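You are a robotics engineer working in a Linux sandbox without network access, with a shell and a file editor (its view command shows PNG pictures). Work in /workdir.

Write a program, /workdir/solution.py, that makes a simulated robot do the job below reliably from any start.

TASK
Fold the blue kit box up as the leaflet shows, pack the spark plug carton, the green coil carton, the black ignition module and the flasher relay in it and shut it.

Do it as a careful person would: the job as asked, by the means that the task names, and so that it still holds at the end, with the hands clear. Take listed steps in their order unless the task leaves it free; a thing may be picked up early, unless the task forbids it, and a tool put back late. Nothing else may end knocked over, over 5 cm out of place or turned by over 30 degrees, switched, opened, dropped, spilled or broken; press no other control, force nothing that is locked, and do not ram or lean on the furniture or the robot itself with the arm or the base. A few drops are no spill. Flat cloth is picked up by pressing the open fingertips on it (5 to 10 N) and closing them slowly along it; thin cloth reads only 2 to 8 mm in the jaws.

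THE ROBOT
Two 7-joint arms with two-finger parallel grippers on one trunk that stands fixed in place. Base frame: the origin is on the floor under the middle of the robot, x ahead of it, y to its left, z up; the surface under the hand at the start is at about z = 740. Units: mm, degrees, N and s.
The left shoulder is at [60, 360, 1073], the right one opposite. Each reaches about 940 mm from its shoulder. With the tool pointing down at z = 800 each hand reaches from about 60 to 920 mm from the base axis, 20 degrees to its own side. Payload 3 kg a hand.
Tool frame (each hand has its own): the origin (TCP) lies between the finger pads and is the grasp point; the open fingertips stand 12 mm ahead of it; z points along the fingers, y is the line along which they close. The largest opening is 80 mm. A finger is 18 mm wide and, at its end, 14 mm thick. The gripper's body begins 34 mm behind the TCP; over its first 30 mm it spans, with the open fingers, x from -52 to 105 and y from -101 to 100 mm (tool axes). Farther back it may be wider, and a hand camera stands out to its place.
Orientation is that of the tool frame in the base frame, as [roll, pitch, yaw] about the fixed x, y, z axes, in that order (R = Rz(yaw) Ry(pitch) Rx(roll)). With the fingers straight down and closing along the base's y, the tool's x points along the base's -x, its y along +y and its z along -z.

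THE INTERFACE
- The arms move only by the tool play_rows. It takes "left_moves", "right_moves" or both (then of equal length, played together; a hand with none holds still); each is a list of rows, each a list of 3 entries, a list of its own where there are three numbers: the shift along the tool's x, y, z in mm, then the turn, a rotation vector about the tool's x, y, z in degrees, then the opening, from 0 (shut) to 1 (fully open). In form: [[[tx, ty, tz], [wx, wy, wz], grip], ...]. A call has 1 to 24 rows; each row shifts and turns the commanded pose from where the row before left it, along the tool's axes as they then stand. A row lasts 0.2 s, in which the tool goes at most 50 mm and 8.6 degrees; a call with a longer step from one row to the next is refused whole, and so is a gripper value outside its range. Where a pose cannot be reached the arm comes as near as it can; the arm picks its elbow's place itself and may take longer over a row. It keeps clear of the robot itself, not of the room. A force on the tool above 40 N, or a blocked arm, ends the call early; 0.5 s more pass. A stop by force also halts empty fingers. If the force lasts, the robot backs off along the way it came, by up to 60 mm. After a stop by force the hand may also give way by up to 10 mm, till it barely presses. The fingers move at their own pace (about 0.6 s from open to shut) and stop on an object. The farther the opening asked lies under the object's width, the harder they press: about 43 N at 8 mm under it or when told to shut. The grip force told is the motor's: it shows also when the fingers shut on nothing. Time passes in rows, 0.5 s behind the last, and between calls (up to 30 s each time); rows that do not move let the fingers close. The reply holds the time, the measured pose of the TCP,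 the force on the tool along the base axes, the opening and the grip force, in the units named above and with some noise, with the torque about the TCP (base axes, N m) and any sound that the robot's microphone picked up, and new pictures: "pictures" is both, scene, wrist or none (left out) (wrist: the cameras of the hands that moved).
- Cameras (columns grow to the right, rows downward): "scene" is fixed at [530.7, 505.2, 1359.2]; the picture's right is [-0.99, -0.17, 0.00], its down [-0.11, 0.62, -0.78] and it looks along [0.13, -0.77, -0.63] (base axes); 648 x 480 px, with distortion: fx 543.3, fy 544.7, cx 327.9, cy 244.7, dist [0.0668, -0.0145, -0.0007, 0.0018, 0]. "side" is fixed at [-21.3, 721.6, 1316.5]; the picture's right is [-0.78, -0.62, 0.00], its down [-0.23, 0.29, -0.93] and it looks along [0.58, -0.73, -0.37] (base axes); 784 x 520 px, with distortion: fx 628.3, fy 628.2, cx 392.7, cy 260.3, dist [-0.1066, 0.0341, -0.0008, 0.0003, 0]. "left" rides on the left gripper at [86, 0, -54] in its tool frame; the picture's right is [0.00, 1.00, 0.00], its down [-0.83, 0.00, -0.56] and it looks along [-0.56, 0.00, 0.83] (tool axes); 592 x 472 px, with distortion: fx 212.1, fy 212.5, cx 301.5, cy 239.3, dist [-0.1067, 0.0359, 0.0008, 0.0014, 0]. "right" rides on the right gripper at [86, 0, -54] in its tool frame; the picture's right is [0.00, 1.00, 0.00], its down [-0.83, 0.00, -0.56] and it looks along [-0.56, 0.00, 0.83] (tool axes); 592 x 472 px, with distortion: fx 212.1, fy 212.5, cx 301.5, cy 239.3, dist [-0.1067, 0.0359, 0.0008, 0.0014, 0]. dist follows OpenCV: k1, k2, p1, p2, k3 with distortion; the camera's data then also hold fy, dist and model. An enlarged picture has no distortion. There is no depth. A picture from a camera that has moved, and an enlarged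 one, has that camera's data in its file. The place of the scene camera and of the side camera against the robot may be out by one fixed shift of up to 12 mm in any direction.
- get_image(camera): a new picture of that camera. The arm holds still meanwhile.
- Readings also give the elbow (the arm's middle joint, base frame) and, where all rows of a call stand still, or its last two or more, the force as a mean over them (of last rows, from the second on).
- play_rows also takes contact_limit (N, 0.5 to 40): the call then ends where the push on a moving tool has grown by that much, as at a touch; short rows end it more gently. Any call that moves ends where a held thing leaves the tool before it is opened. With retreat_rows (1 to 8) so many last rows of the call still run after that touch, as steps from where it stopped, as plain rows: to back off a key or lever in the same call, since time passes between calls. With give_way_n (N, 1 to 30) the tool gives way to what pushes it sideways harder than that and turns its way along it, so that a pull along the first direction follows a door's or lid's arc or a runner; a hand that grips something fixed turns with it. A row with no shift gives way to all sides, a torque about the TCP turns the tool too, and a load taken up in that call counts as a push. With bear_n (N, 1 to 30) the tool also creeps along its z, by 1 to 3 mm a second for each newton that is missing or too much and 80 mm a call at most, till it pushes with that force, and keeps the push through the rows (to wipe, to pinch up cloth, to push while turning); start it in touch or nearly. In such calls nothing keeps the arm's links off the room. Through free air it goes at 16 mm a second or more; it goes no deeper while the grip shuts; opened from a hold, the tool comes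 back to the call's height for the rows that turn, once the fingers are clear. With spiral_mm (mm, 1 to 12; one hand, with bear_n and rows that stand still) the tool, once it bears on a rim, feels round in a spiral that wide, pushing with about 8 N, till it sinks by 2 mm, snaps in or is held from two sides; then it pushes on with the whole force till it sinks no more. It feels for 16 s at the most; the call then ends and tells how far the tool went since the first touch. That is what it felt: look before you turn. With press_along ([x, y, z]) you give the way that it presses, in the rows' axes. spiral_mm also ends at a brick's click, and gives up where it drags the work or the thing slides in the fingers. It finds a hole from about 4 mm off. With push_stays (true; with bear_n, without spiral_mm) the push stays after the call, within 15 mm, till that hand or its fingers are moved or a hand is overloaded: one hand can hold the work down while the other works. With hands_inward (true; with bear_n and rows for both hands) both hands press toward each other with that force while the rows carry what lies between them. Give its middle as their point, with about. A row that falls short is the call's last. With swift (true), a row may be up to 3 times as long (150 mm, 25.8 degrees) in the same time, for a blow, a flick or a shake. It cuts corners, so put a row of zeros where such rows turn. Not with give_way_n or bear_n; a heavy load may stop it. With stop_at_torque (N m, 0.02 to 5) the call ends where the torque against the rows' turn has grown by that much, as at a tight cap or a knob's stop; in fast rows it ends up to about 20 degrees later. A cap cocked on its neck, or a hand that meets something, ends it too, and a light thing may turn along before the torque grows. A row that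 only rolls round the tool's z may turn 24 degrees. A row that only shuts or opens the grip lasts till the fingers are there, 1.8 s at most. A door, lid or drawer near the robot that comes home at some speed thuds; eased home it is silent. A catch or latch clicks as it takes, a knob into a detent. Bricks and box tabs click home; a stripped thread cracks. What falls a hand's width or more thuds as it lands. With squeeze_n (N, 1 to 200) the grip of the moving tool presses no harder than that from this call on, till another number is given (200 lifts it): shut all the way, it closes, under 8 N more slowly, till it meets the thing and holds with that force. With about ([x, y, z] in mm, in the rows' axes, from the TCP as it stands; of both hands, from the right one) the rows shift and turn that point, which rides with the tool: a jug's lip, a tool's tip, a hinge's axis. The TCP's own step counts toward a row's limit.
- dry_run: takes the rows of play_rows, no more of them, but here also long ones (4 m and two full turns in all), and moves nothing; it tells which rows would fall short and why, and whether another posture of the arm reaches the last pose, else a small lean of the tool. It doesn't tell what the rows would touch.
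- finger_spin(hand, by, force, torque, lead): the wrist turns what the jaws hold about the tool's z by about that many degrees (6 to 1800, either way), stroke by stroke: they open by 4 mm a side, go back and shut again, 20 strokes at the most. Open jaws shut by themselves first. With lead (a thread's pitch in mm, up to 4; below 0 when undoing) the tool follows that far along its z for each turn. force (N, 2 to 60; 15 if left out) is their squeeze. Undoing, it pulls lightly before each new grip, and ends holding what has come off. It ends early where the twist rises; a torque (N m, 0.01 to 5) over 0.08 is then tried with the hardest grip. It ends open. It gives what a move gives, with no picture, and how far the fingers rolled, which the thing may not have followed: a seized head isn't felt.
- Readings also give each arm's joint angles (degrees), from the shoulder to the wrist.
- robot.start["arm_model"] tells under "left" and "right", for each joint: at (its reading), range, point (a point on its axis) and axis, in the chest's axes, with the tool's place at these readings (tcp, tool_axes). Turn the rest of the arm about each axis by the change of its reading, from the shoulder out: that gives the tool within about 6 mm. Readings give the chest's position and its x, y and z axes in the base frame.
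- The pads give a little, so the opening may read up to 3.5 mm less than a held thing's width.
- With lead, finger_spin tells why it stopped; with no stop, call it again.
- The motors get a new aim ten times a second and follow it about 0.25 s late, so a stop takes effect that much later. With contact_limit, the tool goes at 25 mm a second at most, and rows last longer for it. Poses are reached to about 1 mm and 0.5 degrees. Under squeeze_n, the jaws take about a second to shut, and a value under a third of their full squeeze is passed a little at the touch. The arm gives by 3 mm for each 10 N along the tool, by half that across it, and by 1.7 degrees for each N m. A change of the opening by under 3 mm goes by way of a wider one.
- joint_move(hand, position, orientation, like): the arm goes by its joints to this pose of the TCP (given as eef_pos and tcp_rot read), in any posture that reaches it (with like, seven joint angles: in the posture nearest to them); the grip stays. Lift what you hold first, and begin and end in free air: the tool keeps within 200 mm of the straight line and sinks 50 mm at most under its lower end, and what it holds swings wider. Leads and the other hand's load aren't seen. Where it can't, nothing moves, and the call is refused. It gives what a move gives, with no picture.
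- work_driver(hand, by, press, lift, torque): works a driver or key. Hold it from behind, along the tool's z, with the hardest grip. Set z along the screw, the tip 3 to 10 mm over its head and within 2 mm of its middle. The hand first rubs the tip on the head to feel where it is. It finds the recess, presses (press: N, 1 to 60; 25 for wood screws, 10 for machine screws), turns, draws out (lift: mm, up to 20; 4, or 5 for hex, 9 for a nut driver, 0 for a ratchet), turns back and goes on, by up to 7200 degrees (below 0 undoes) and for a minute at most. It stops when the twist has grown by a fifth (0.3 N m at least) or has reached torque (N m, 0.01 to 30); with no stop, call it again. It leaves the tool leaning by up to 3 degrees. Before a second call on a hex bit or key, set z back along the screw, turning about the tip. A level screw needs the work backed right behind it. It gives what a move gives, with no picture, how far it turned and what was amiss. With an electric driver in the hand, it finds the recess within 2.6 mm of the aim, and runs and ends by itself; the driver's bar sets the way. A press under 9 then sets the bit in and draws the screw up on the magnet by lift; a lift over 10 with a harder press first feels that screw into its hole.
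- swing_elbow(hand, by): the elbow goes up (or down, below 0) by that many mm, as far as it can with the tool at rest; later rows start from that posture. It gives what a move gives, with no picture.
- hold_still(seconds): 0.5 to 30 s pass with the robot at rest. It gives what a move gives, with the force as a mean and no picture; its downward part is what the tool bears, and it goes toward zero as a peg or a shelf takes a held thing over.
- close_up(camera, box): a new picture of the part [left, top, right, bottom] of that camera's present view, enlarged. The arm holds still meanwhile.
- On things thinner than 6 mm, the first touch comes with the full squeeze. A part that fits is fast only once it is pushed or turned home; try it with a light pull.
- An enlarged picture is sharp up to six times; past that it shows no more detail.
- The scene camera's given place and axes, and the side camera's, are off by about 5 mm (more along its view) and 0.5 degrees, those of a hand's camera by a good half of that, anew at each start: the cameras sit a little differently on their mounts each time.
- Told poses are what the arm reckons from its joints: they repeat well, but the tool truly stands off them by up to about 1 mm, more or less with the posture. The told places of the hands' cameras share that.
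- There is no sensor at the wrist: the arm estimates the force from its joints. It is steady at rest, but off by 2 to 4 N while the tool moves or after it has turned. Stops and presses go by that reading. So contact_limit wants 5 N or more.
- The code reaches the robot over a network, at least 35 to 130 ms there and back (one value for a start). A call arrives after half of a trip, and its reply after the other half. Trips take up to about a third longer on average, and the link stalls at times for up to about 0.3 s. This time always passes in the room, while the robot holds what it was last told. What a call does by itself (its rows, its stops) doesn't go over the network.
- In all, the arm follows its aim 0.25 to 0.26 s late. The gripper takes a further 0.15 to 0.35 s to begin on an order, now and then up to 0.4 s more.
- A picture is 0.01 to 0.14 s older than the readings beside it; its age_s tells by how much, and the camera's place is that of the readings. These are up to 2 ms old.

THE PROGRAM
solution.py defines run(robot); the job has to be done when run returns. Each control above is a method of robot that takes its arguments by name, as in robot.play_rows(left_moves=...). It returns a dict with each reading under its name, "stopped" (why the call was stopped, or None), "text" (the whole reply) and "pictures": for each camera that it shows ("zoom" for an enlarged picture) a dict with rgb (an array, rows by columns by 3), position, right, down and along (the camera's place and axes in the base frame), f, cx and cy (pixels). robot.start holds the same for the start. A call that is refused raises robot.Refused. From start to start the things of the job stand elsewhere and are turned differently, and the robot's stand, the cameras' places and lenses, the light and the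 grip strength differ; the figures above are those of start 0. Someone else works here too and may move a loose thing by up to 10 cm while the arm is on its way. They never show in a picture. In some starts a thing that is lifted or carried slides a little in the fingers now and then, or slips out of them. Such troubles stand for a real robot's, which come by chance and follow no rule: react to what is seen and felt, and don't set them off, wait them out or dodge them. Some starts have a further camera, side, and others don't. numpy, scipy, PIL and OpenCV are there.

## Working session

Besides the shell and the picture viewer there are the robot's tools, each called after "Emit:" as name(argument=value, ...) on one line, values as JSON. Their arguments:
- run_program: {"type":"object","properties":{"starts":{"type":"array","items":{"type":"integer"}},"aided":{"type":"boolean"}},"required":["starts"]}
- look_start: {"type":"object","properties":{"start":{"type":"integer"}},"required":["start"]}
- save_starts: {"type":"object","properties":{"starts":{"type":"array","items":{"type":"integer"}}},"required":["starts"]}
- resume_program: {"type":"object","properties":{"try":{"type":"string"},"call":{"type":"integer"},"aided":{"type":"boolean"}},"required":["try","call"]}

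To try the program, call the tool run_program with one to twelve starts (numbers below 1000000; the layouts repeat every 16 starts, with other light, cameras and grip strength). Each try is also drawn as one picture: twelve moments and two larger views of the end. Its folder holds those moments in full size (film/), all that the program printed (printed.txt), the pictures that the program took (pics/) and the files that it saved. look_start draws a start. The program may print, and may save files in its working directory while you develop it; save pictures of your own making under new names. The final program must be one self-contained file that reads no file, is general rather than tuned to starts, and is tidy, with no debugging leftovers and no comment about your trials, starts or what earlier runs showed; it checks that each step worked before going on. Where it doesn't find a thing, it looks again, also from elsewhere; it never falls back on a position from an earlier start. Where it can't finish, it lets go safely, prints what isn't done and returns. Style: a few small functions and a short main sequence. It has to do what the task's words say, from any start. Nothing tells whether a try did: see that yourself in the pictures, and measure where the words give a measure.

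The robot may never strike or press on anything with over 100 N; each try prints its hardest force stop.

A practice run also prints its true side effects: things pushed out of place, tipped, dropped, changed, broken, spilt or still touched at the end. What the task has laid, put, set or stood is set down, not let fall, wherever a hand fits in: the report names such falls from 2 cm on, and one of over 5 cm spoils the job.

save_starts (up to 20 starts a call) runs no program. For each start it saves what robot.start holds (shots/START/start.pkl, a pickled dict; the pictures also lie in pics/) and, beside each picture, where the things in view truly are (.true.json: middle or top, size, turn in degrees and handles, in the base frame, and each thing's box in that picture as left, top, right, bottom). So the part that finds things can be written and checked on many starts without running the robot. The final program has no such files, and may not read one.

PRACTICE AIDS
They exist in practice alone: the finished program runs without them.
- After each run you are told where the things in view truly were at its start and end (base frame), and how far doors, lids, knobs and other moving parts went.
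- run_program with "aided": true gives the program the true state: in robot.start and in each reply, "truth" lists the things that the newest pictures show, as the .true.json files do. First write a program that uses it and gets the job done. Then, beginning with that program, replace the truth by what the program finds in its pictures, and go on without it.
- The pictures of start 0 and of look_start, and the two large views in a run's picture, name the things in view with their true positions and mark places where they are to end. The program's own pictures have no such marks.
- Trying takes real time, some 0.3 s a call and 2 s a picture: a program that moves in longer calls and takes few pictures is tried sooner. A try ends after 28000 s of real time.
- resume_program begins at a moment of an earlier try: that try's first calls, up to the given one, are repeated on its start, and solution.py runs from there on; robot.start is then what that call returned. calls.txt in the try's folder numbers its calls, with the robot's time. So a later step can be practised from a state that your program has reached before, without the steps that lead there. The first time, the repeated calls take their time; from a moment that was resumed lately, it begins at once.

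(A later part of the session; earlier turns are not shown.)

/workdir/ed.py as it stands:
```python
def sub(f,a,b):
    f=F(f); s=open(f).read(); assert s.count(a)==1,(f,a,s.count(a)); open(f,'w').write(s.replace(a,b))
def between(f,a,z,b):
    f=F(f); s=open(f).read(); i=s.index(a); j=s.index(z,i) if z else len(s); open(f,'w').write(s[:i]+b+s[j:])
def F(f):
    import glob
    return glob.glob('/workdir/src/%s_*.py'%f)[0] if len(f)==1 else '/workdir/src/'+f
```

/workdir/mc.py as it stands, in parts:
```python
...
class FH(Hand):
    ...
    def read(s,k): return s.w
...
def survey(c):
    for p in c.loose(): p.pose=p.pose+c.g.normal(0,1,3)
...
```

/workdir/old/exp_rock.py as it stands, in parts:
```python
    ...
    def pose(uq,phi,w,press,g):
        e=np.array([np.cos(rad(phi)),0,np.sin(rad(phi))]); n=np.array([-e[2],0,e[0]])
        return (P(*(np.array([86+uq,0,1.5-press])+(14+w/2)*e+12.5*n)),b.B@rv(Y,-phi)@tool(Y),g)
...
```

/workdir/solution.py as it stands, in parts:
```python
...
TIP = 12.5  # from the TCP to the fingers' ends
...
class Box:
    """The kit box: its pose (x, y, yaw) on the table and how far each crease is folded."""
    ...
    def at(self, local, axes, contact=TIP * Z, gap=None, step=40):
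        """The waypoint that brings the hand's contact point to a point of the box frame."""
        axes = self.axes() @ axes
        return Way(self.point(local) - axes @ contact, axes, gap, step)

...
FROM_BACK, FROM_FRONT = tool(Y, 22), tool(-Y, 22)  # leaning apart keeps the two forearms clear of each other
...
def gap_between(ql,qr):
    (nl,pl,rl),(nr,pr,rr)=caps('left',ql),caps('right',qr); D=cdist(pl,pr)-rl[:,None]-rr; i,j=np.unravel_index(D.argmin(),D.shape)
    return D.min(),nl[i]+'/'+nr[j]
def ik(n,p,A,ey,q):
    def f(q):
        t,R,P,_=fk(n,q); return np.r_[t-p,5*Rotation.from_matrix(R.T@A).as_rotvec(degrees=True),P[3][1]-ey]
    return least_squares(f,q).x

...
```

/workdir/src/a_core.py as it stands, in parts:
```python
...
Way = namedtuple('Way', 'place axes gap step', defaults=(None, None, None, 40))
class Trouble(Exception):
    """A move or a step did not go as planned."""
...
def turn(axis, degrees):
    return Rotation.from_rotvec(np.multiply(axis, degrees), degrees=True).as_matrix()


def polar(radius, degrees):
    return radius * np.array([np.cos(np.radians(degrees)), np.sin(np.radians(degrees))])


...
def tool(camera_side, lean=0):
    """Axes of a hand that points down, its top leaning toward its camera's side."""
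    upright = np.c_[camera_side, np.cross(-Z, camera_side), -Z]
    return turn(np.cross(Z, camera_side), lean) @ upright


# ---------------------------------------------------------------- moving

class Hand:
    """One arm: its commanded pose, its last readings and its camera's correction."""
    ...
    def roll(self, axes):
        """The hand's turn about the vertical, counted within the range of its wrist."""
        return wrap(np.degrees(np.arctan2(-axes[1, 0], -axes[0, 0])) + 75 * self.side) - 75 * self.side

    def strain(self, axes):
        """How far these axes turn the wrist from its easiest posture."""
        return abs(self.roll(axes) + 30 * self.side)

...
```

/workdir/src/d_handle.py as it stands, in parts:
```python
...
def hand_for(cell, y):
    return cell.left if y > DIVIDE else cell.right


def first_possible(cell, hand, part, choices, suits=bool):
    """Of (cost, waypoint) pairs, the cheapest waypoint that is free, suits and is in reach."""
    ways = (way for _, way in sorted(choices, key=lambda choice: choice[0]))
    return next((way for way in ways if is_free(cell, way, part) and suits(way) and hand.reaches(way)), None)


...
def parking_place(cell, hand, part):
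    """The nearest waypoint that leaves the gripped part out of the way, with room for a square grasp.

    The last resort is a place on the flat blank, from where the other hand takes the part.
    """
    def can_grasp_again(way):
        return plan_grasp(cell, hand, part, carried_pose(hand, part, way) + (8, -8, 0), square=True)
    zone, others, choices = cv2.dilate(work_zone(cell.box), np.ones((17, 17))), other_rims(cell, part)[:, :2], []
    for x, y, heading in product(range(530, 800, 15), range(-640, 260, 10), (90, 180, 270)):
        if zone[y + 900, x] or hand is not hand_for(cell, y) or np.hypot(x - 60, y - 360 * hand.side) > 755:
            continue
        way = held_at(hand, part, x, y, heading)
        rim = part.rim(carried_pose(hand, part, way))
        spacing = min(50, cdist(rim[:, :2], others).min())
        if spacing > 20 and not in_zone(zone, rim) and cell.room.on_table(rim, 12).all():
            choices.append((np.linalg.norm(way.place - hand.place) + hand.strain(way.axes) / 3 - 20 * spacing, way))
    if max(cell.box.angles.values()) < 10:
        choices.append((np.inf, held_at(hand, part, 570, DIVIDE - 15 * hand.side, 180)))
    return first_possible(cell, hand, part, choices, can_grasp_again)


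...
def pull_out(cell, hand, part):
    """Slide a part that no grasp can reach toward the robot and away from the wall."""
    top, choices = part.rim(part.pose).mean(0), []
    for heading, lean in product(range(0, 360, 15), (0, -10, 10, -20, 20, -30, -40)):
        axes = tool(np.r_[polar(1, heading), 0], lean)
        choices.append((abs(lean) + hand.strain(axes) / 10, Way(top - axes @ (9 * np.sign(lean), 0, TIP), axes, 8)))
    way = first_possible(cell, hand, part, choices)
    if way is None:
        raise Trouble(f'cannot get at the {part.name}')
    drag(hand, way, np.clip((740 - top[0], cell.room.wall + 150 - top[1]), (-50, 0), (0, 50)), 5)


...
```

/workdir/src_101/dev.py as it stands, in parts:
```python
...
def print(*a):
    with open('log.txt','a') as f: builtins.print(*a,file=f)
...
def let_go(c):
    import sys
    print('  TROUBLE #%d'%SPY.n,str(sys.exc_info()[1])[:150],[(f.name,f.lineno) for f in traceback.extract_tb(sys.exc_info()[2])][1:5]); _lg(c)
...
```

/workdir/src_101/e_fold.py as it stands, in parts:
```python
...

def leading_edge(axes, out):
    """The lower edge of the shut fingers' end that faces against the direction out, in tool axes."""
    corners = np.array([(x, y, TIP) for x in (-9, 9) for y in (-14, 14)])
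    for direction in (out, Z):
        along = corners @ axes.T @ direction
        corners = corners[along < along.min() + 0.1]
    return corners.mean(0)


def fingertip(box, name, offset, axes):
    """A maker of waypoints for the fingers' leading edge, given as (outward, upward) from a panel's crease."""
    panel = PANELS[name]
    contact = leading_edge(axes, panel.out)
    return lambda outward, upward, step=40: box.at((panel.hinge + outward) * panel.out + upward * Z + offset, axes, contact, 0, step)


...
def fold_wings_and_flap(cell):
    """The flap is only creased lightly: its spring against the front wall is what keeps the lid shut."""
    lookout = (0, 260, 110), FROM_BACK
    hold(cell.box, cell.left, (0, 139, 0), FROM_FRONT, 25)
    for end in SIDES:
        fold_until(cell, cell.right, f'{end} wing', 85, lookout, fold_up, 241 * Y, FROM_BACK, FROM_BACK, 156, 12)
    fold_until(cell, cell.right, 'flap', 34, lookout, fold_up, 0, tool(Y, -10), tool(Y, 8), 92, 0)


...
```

```bash
cd /workdir && cat > e1.py <<'F'
from ed import *
sub('d',"range(-640, 260, 10), (90, 180, 270)):","range(-640, 260, 10), range(60, 301, 30)):")
between('d',"    for heading, lean in product(range(0, 360, 15)","    way = first_possible(cell, hand, part, choices)\n    if way is None:\n        raise Trouble(f'cannot get",'''    for heading, lean in product(range(0, 360, 15), range(0, 41, 10)):
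        axes = turn(np.cross(top, Z) / np.hypot(*top[:2]), lean) @ tool(np.r_[polar(1, heading), 0])
        choices.append((lean + hand.strain(axes) / 10, Way(top - axes @ leading_edge(axes, Z), axes, 0)))
''')
s=open(F('e')).read(); i=s.index('def leading_edge('); j=s.index('def fingertip(')
le=s[i:j]; open(F('e'),'w').write(s[:i]+s[j:])
sub('a',"\n\n# ---------------------------------------------------------------- moving","\n\n"+le+"# ---------------------------------------------------------------- moving")
F
python3 e1.py; export OMP_NUM_THREADS=1; time python3 mc.py 160 14
```

```text
Counter({('ok', 7): 62, ('ok', 8): 38, ('ok', 6): 34, ('ok', 9): 9, ('ok', 5): 5, ('ok', 10): 3, ('pack', 'no room to set the spark plug carton down'): 3, ('pack', 'cannot get at the spark plug carton'): 2, ('slide', 'cannot get at the spark plug carton'): 1, ('pack', 'cannot get at the ignition module'): 1, ('ok', 19): 1, ('pack', 'no room to set the ignition module down'): 1})
[0,pack,thesparkplugc,[-655,233,824,-469,0],[[850,-509,348],[774,160,139],[847,129,333],[634,-535,210]],[(coil,635,-540),(pull,spark)]]
[4,slide,thesparkplugc,[-633,271,827,-388,81],[[881,-435,131],[591,228,219],[767,236,50],[711,-540,301]],[(coil,710,-540)]]
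[13,pack,attheignitionm,[-639,263,835,-309,160],[[879,197,196],[542,236,212],[605,-570,197]],[(pull,spark),(spark,588,-159)]]
[17,pack,sparkplugcarton,[-640,257,840,-481,-11],[[622,-551,212],[561,187,179],[749,115,201],[741,-539,-59]],[(coil,740,-540),(ignit,560,190),(pull,spark)]]
[64,pack,sparkplugcarton,[-633,255,838,-385,84],[[676,-535,202],[879,132,24],[805,168,250],[843,-480,85]],[(pull,spark)]]
[86,pack,thesparkplugc,[-656,242,840,-493,-23],[[870,-528,221],[604,189,354],[799,210,310],[752,-543,-90]],[(ignit,605,190),(coil,755,-540)]]
[114,pack,sparkplugcarton,[-649,246,855,-494,-24],[[581,-537,6],[560,201,339],[831,135,154],[803,-593,352]],[(pull,spark)]]
[147,pack,eignitionmodule,[-630,268,848,-319,150],[[550,-536,340],[542,191,327],[651,-541,185]],[(spark,740,-550),(spark,588,-159),(pull,ignit)]]
real	6m6.856s
user	12m6.112s
sys	0m0.360s
```

```bash
cd /workdir && cat > e1.py <<'F'
from ed import *
sub('d',"range(60, 301, 30)):","range(60, 301, 15)):")
sub('d',"""            choices.append((np.linalg.norm(way.place - hand.place) + hand.strain(way.axes) / 3 - 20 * spacing, way))""",
"""            effort = np.linalg.norm(way.place - hand.place) + hand.strain(way.axes) / 3
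            choices.append((effort + 100 * (heading % 90 > 0) - 20 * spacing, way))""")
F
python3 e1.py; cat > x3.py <<'F'
def exp(c):
    survey(c)
    for p in c.parts:
        if p.pose[0]>745 or p.pose[1]<c.room.wall+120:
          for k in range(2):
            h=hand_for(c,p.pose[1]); a=SPY.T[p.name]
            def d(h,w,s,f): print('DRAG',p.name,h.name,w.place,'lean %.0f roll %.0f'%(np.degrees(np.arccos(-w.axes[2,2])),h.roll(w.axes)),s); SPY.verbose=False; _d(h,w,s,f)
            _d=drag; globals()['drag']=d
            try: pull_out(c,h,p)
            except Trouble as e: print('TROUBLE',e); let_go(c)
            globals()['drag']=_d
            survey(c); b=SPY.T[p.name]; print('MOVED',np.subtract(b['centre'],a['centre']),b['yaw']-a['yaw'])
F
./mx x3.py
```

```text
(no output)
```

Emit:
run_program(starts=[8,10,12], aided=true)

```text
start 8: the program ran to its end; ended at 92 s after 76 calls; force stops 0; side effects: none; picture: runs/107_start8/film.png
truly, at the start (base frame, mm): blue kit box middle [692.0, -93.0, 741.0], turned 177.0 degrees; spark plug carton middle [876.0, -511.0, 752.0], turned -179.0 degrees; blue kit box inside top [692.0, -94.0, 742.0], turned 177.0 degrees; green coil carton middle [658.0, -501.0, 762.0], turned -29.0 degrees; black ignition module middle [590.0, 140.0, 751.0], turned 46.0 degrees; flasher relay middle [751.0, 150.0, 760.0], turned 35.0 degrees; blue kit box right front ear middle [586.0, 14.0, 741.0], turned to -0.0 degrees (shut 90.0, open 0.0); blue kit box right side middle [581.0, -87.0, 741.0], turned to -0.0 degrees (shut 90.0, open 0.0); blue kit box wall top middle [699.0, 36.0, 741.0], turned to -0.0 degrees (shut 90.0, open 0.0); blue kit box inner wall middle [700.0, 64.0, 741.0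], turned to -0.0 degrees (shut 90.0, open 0.0); blue kit box front wall middle [697.0, 8.0, 741.0], turned to -0.0 degrees (shut 90.0, open 0.0); blue kit box right lid wing middle [580.0, -289.0, 741.0], turned to 0.0 degrees (shut 90.0, open 0.0); blue kit box right back ear middle [576.0, -187.0, 741.0], turned to 0.0 degrees (shut 90.0, open 0.0); blue kit box lid flap middle [678.0, -383.0, 741.0], turned to 0.0 degrees (shut 90.0, open 0.0); blue kit box lid middle [683.0, -290.0, 741.0], turned to 0.0 degrees (shut 90.0, open 0.0); blue kit box back wall middle [687.0, -193.0, 741.0], turned to -0.0 degrees (shut 90.0, open 0.0)
truly, at the end (base frame, mm): blue kit box middle [692.0, -93.0, 741.0], turned 177.0 degrees; spark plug carton middle [777.0, -510.0, 752.0], turned -179.0 degrees; blue kit box inside top [692.0, -94.0, 742.0], turned 177.0 degrees; green coil carton middle [658.0, -501.0, 762.0], turned -29.0 degrees; black ignition module middle [590.0, 140.0, 751.0], turned 46.0 degrees; flasher relay middle [783.0, 117.0, 760.0], turned 51.0 degrees; blue kit box lid flap middle [678.0, -383.0, 741.0], turned to 0.0 degrees (shut 90.0, open 0.0); blue kit box right lid wing middle [580.0, -289.0, 741.0], turned to 0.0 degrees (shut 90.0, open 0.0); blue kit box lid middle [683.0, -290.0, 741.0], turned to 0.0 degrees (shut 90.0, open 0.0); blue kit box inner wall middle [700.0, 64.0, 741.0], turned to -0.0 degrees (shut 90.0, open 0.0); blue kit box right front ear middle [586.0, 14.0, 741.0], turned to -0.0 degrees (shut 90.0, open 0.0); blue kit box wall top middle [699.0, 36.0, 741.0], turned to -0.0 degrees (shut 90.0, open 0.0); blue kit box front wall middle [697.0, 8.0, 741.0], turned to -0.0 degrees (shut 90.0, open 0.0); folded blue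 t-shirt middle [647.0, 451.0, 769.0], turned -89.0 degrees; blue kit box right back ear middle [576.0, -187.0, 741.0], turned to 0.0 degrees (shut 90.0, open 0.0); blue kit box left lid wing middle [785.0, -299.0, 741.0], turned to 0.0 degrees (shut 90.0, open 0.0)
truly, parts that move: blue kit box right front ear turns from 90 (shut) to 0 (open) degrees: -0 at the start, -0 to -0 on the way, -0 at the end; blue kit box right side turns from 90 (shut) to 0 (open) degrees: -0 at the start, -0 to -0 on the way, -0 at the end; blue kit box wall top turns from 90 (shut) to 0 (open) degrees: -0 at the start, -0 to -0 on the way, -0 at the end; blue kit box inner wall turns from 90 (shut) to 0 (open) degrees: -0 at the start, -0 to -0 on the way, -0 at the end; blue kit box front wall turns from 90 (shut) to 0 (open) degrees: -0 at the start, -0 to -0 on the way, -0 at the end; blue kit box right lid wing turns from 90 (shut) to 0 (open) degrees: 0 at the start, 0 to 0 on the way, 0 at the end; blue kit box right back ear turns from 90 (shut) to 0 (open) degrees: 0 at the start, 0 to 0 on the way, 0 at the end; blue kit box lid flap turns from 90 (shut) to 0 (open) degrees: 0 at the start, 0 to 0 on the way, 0 at the end

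start 10: the program ran to its end; ended at 109 s after 85 calls; force stops 0; side effects: none; picture: runs/107_start10/film.png
truly, at the start (base frame, mm): blue kit box middle [715.0, -181.0, 741.0], turned -179.0 degrees; spark plug carton middle [637.0, -544.0, 752.0], turned -169.0 degrees; blue kit box inside top [715.0, -182.0, 742.0], turned -179.0 degrees; green coil carton middle [742.0, -517.0, 764.0], turned -105.0 degrees; black ignition module middle [884.0, 132.0, 751.0], turned 145.0 degrees; flasher relay middle [770.0, 39.0, 760.0], turned -83.0 degrees; blue kit box right lid wing middle [616.0, -384.0, 741.0], turned to 0.0 degrees (shut 90.0, open 0.0); blue kit box right back ear middle [605.0, -283.0, 741.0], turned to 0.0 degrees (shut 90.0, open 0.0); blue kit box lid middle [719.0, -379.0, 741.0], turned to -0.0 degrees (shut 90.0, open 0.0); blue kit box right side middle [603.0, -183.0, 741.0], turned to -0.0 degrees (shut 90.0, open 0.0); blue kit box lid flap middle [720.0, -472.0, 741.0], turned to -0.0 degrees (shut 90.0, open 0.0); blue kit box back wall middle [717.0, -282.0, 741.0], turned to -0.0 degrees (shut 90.0, open 0.0); folded blue t-shirt middle [647.0, 451.0, 769.0], turned -89.0 degrees; folded blue t-shirt middle [655.0, 442.0, 749.0], turned -91.0 degrees; blue kit box left lid wing middle [821.0, -380.0, 741.0], turned to 0.0 degrees (shut 90.0, open 0.0); blue kit box right front ear middle [601.0, -82.0, 741.0], turned to -0.0 degrees (shut 90.0, open 0.0)
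truly, at the end (base frame, mm): blue kit box middle [715.0, -181.0, 741.0], turned -179.0 degrees; spark plug carton middle [637.0, -544.0, 752.0], turned -169.0 degrees; blue kit box inside top [715.0, -182.0, 742.0], turned -179.0 degrees; green coil carton middle [742.0, -517.0, 764.0], turned -105.0 degrees; black ignition module middle [785.0, 132.0, 751.0], turned 145.0 degrees; flasher relay middle [739.0, 37.0, 760.0], turned -79.0 degrees; blue kit box right lid wing middle [616.0, -384.0, 741.0], turned to 0.0 degrees (shut 90.0, open 0.0); blue kit box right back ear middle [605.0, -283.0, 741.0], turned to 0.0 degrees (shut 90.0, open 0.0); blue kit box lid middle [719.0, -379.0, 741.0], turned to -0.0 degrees (shut 90.0, open 0.0); blue kit box lid flap middle [720.0, -472.0, 741.0], turned to -0.0 degrees (shut 90.0, open 0.0); blue kit box back wall middle [717.0, -282.0, 741.0], turned to -0.0 degrees (shut 90.0, open 0.0); folded blue t-shirt middle [647.0, 451.0, 769.0], turned -89.0 degrees; blue kit box right side middle [603.0, -183.0, 741.0], turned to -0.0 degrees (shut 90.0, open 0.0); folded blue t-shirt middle [655.0, 442.0, 749.0], turned -91.0 degrees; blue kit box left lid wing middle [821.0, -380.0, 741.0], turned to 0.0 degrees (shut 90.0, open 0.0); blue kit box inner wall middle [712.0, -24.0, 741.0], turned to -0.0 degrees (shut 90.0, open 0.0)
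truly, parts that move: blue kit box right lid wing turns from 90 (shut) to 0 (open) degrees: 0 at the start, 0 to 0 on the way, 0 at the end; blue kit box right back ear turns from 90 (shut) to 0 (open) degrees: 0 at the start, 0 to 0 on the way, 0 at the end; blue kit box lid turns from 90 (shut) to 0 (open) degrees: -0 at the start, -0 to -0 on the way, -0 at the end; blue kit box right side turns from 90 (shut) to 0 (open) degrees: -0 at the start, -0 to -0 on the way, -0 at the end; blue kit box lid flap turns from 90 (shut) to 0 (open) degrees: -0 at the start, -0 to -0 on the way, -0 at the end; blue kit box back wall turns from 90 (shut) to 0 (open) degrees: -0 at the start, -0 to -0 on the way, -0 at the end; blue kit box left lid wing turns from 90 (shut) to 0 (open) degrees: 0 at the start, 0 to 0 on the way, 0 at the end; blue kit box right front ear turns from 90 (shut) to 0 (open) degrees: -0 at the start, -0 to -0 on the way, -0 at the end

start 12: the program ran to its end; ended at 74 s after 59 calls; force stops 0; side effects: none; picture: runs/107_start12/film.png
truly, at the start (base frame, mm): blue kit box middle [693.0, -53.0, 741.0], turned -177.0 degrees; spark plug carton middle [773.0, -409.0, 752.0], turned 55.0 degrees; blue kit box inside top [693.0, -54.0, 742.0], turned -177.0 degrees; green coil carton middle [681.0, -592.0, 762.0], turned -145.0 degrees; black ignition module middle [713.0, 221.0, 751.0], turned -13.0 degrees; flasher relay middle [553.0, 165.0, 760.0], turned 101.0 degrees; blue kit box inner wall middle [685.0, 104.0, 741.0], turned to -0.0 degrees (shut 90.0, open 0.0); blue kit box wall top middle [686.0, 76.0, 741.0], turned to -0.0 degrees (shut 90.0, open 0.0); blue kit box front wall middle [688.0, 48.0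, 741.0], turned to -0.0 degrees (shut 90.0, open 0.0); blue kit box right front ear middle [576.0, 43.0, 741.0], turned to -0.0 degrees (shut 90.0, open 0.0); blue kit box left front ear middle [799.0, 54.0, 741.0], turned to -0.0 degrees (shut 90.0, open 0.0); blue kit box right lid wing middle [600.0, -259.0, 741.0], turned to 0.0 degrees (shut 90.0, open 0.0); blue kit box right side middle [581.0, -58.0, 741.0], turned to -0.0 degrees (shut 90.0, open 0.0); blue kit box right back ear middle [586.0, -158.0, 741.0], turned to 0.0 degrees (shut 90.0, open 0.0); blue kit box left side middle [805.0, -47.0, 741.0], turned to -0.0 degrees (shut 90.0, open 0.0); blue kit box lid middle [702.0, -250.0, 741.0], turned to 0.0 degrees (shut 90.0, open 0.0)
truly, at the end (base frame, mm): blue kit box middle [693.0, -53.0, 741.0], turned -177.0 degrees; spark plug carton middle [742.0, -410.0, 752.0], turned 55.0 degrees; blue kit box inside top [693.0, -54.0, 742.0], turned -177.0 degrees; green coil carton middle [683.0, -519.0, 762.0], turned -145.0 degrees; black ignition module middle [713.0, 221.0, 751.0], turned -13.0 degrees; flasher relay middle [553.0, 165.0, 760.0], turned 101.0 degrees; blue kit box inner wall middle [685.0, 104.0, 741.0], turned to -0.0 degrees (shut 90.0, open 0.0); blue kit box lid flap middle [706.0, -343.0, 741.0], turned to 0.0 degrees (shut 90.0, open 0.0); blue kit box right front ear middle [576.0, 43.0, 741.0], turned to -0.0 degrees (shut 90.0, open 0.0); blue kit box wall top middle [686.0, 76.0, 741.0], turned to -0.0 degrees (shut 90.0, open 0.0); blue kit box right lid wing middle [600.0, -259.0, 741.0], turned to 0.0 degrees (shut 90.0, open 0.0); blue kit box front wall middle [688.0, 48.0, 741.0], turned to -0.0 degrees (shut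 90.0, open 0.0); blue kit box lid middle [702.0, -250.0, 741.0], turned to 0.0 degrees (shut 90.0, open 0.0); blue kit box right side middle [581.0, -58.0, 741.0], turned to -0.0 degrees (shut 90.0, open 0.0); blue kit box left front ear middle [799.0, 54.0, 741.0], turned to -0.0 degrees (shut 90.0, open 0.0); blue kit box right back ear middle [586.0, -158.0, 741.0], turned to 0.0 degrees (shut 90.0, open 0.0)
truly, parts that move: blue kit box inner wall turns from 90 (shut) to 0 (open) degrees: -0 at the start, -0 to -0 on the way, -0 at the end; blue kit box wall top turns from 90 (shut) to 0 (open) degrees: -0 at the start, -0 to -0 on the way, -0 at the end; blue kit box front wall turns from 90 (shut) to 0 (open) degrees: -0 at the start, -0 to -0 on the way, -0 at the end; blue kit box right front ear turns from 90 (shut) to 0 (open) degrees: -0 at the start, -0 to -0 on the way, -0 at the end; blue kit box left front ear turns from 90 (shut) to 0 (open) degrees: -0 at the start, -0 to -0 on the way, -0 at the end; blue kit box right lid wing turns from 90 (shut) to 0 (open) degrees: 0 at the start, 0 to 0 on the way, 0 at the end; blue kit box right side turns from 90 (shut) to 0 (open) degrees: -0 at the start, -0 to -0 on the way, -0 at the end; blue kit box right back ear turns from 90 (shut) to 0 (open) degrees: 0 at the start, 0 to 0 on the way, 0 at the end
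```

```bash
cd /workdir && for d in runs/107_*; do echo == $d; grep -vE ' box | parts |drift' $d/log.txt | cut -c1-170 | tr -s ' '; done
```

```text
== runs/107_start10
 room [ 505. 1027. -693. 201. 848. -469. 1.]
DRAG ignition module left [895.5 134.4 782.4] lean 30 roll -34 [-50. 0.]
MOVED [-50. 0. 0.] 0.0
DRAG ignition module left [847.4 133.8 778.8] lean 10 roll -30 [-50. 0.]
MOVED [-49. 0. 0.] 0.0
DRAG flasher relay left [782.9 41.5 797.7] lean 10 roll -30 [-30.5 0. ]
MOVED [-27. -3. 0.] 4.0
DRAG flasher relay left [745. 29.4 795.2] lean 0 roll -30 [-5. 0.]
MOVED [-4. 1. 0.] 0.0
== runs/107_start12
 room [ 502. 1027. -639. 255. 839. -331. 133.]
DRAG spark plug carton right [ 771.4 -408. 778.2] lean 0 roll 30 [-31.4 0. ]
MOVED [-31. -1. 0.] 0.0
DRAG spark plug carton right [ 741. -408. 778.2] lean 0 roll 30 [-1. 0.]
MOVED [0. 0. 0.] 0.0
DRAG coil carton right [ 687.1 -595. 805.8] lean 30 roll -94 [ 0. 50.]
MOVED [ 1. 49. 0.] 0.0
DRAG coil carton right [ 678.9 -541.5 799.2] lean 0 roll -60 [ 0. 50.]
MOVED [ 1. 24. 0.] 0.0
== runs/107_start8
 room [ 502. 1027. -693. 213. 866. -331. 136.]
DRAG spark plug carton right [ 888.7 -518.5 783.2] lean 20 roll 32 [-50. 0.]
MOVED [-50. 0. 0.] 0.0
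DRAG spark plug carton right [ 838.6 -519.8 780.9] lean 10 roll 30 [-50. 0.]
MOVED [-49. 1. 0.] 0.0
DRAG flasher relay left [749. 152. 795.2] lean 0 roll -30 [-9. 0.]
MOVED [ 81. -40. 0.] 4.0
DRAG flasher relay left [846.5 116.9 799.9] lean 20 roll -32 [-50. 0.]
MOVED [-49. 7. 0.] 12.0
```

```bash
cd /workdir && ./mk 0 99 "" 4 && python3 - <<'F'
from solution import *
B=Box((595,-115,180)); ql=np.array([17,88,60,54,-57,47,-30.])
l=[x for x in open('runs/101_start128/arms.txt') if x.startswith('508 ')][0]; import re
qr=np.array(re.findall(r'\[([^\]]*)\]',l)[-1].split(),float)
for lean,ro,lx,ly in ((0,0,0,139),(-10,0,0,139),(-10,30,0,139),(-10,30,-25,139),(-10,-30,25,139),(-8,0,0,133),(-8,0,0,120),(-8,20,-20,139)):
    a=B.at((lx,ly,0),FROM_FRONT,(9,0,TIP)); q1=ik('left',a.place,a.axes,200,ql); o=[]
    for u,v in ((52,62),(39,0)):
        w=fingertip(B,'flap',ro*X,tool(Y,lean))(u,v); q2=ik('right',w.place,w.axes,-246,qr); o.append('%.0f %s'%gap_between(q1,q2))
    w=fingertip(B,'flap',ro*X,tool(Y,8))(0,34); o.append('%.0f %s'%gap_between(q1,ik('right',w.place,w.axes,-246,qr)))
    builtins.print(lean,ro,lx,ly,o)
F
grep -h -B1 'fold_up.*prise' runs/09[2-8]_*/log.txt runs/100_*/log.txt | grep -oE 'r \[.*|fold_(wings|sides)' | cut -c1-80
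```

```text
0 0 0 139 ['71 knob/plate', '9 knob/plate', '33 knob/knob']
-10 0 0 139 ['40 l6b/plate', '-9 knob/plate', '33 knob/knob']
-10 30 0 139 ['50 knob/knob', '10 knob/plate', '38 knob/knob']
-10 30 -25 139 ['62 knob/knob', '29 knob/plate', '51 knob/knob']
-10 -30 25 139 ['35 l6b/plate', '-21 knob/plate', '49 knob/knob']
-8 0 0 133 ['49 l6b/plate', '-8 knob/plate', '39 knob/knob']
-8 0 0 120 ['56 knob/plate', '-3 knob/plate', '52 knob/knob']
-8 20 -20 139 ['59 l6b/plate', '14 knob/plate', '44 knob/knob']
r [ 589.  -444.1  753.5] F[-0.5  0.4  0.1] w0.0
fold_wings
r [ 591.  -445.2  752.7] F[ 0.8  0.3 -1.1] w14.1
fold_wings
r [ 596.1 -443.2  752.7] F[-1.3  3.1 -0.5] w3.8
fold_wings
```

```bash
cd /workdir && cat > e1.py <<'F'
from ed import *
sub('e',"fold_up, 0, tool(Y, -10)","fold_up, 40 * X, tool(Y, -10)")
F
python3 e1.py; ./mk 0 99 "" 4
```

```text
(no output)
```

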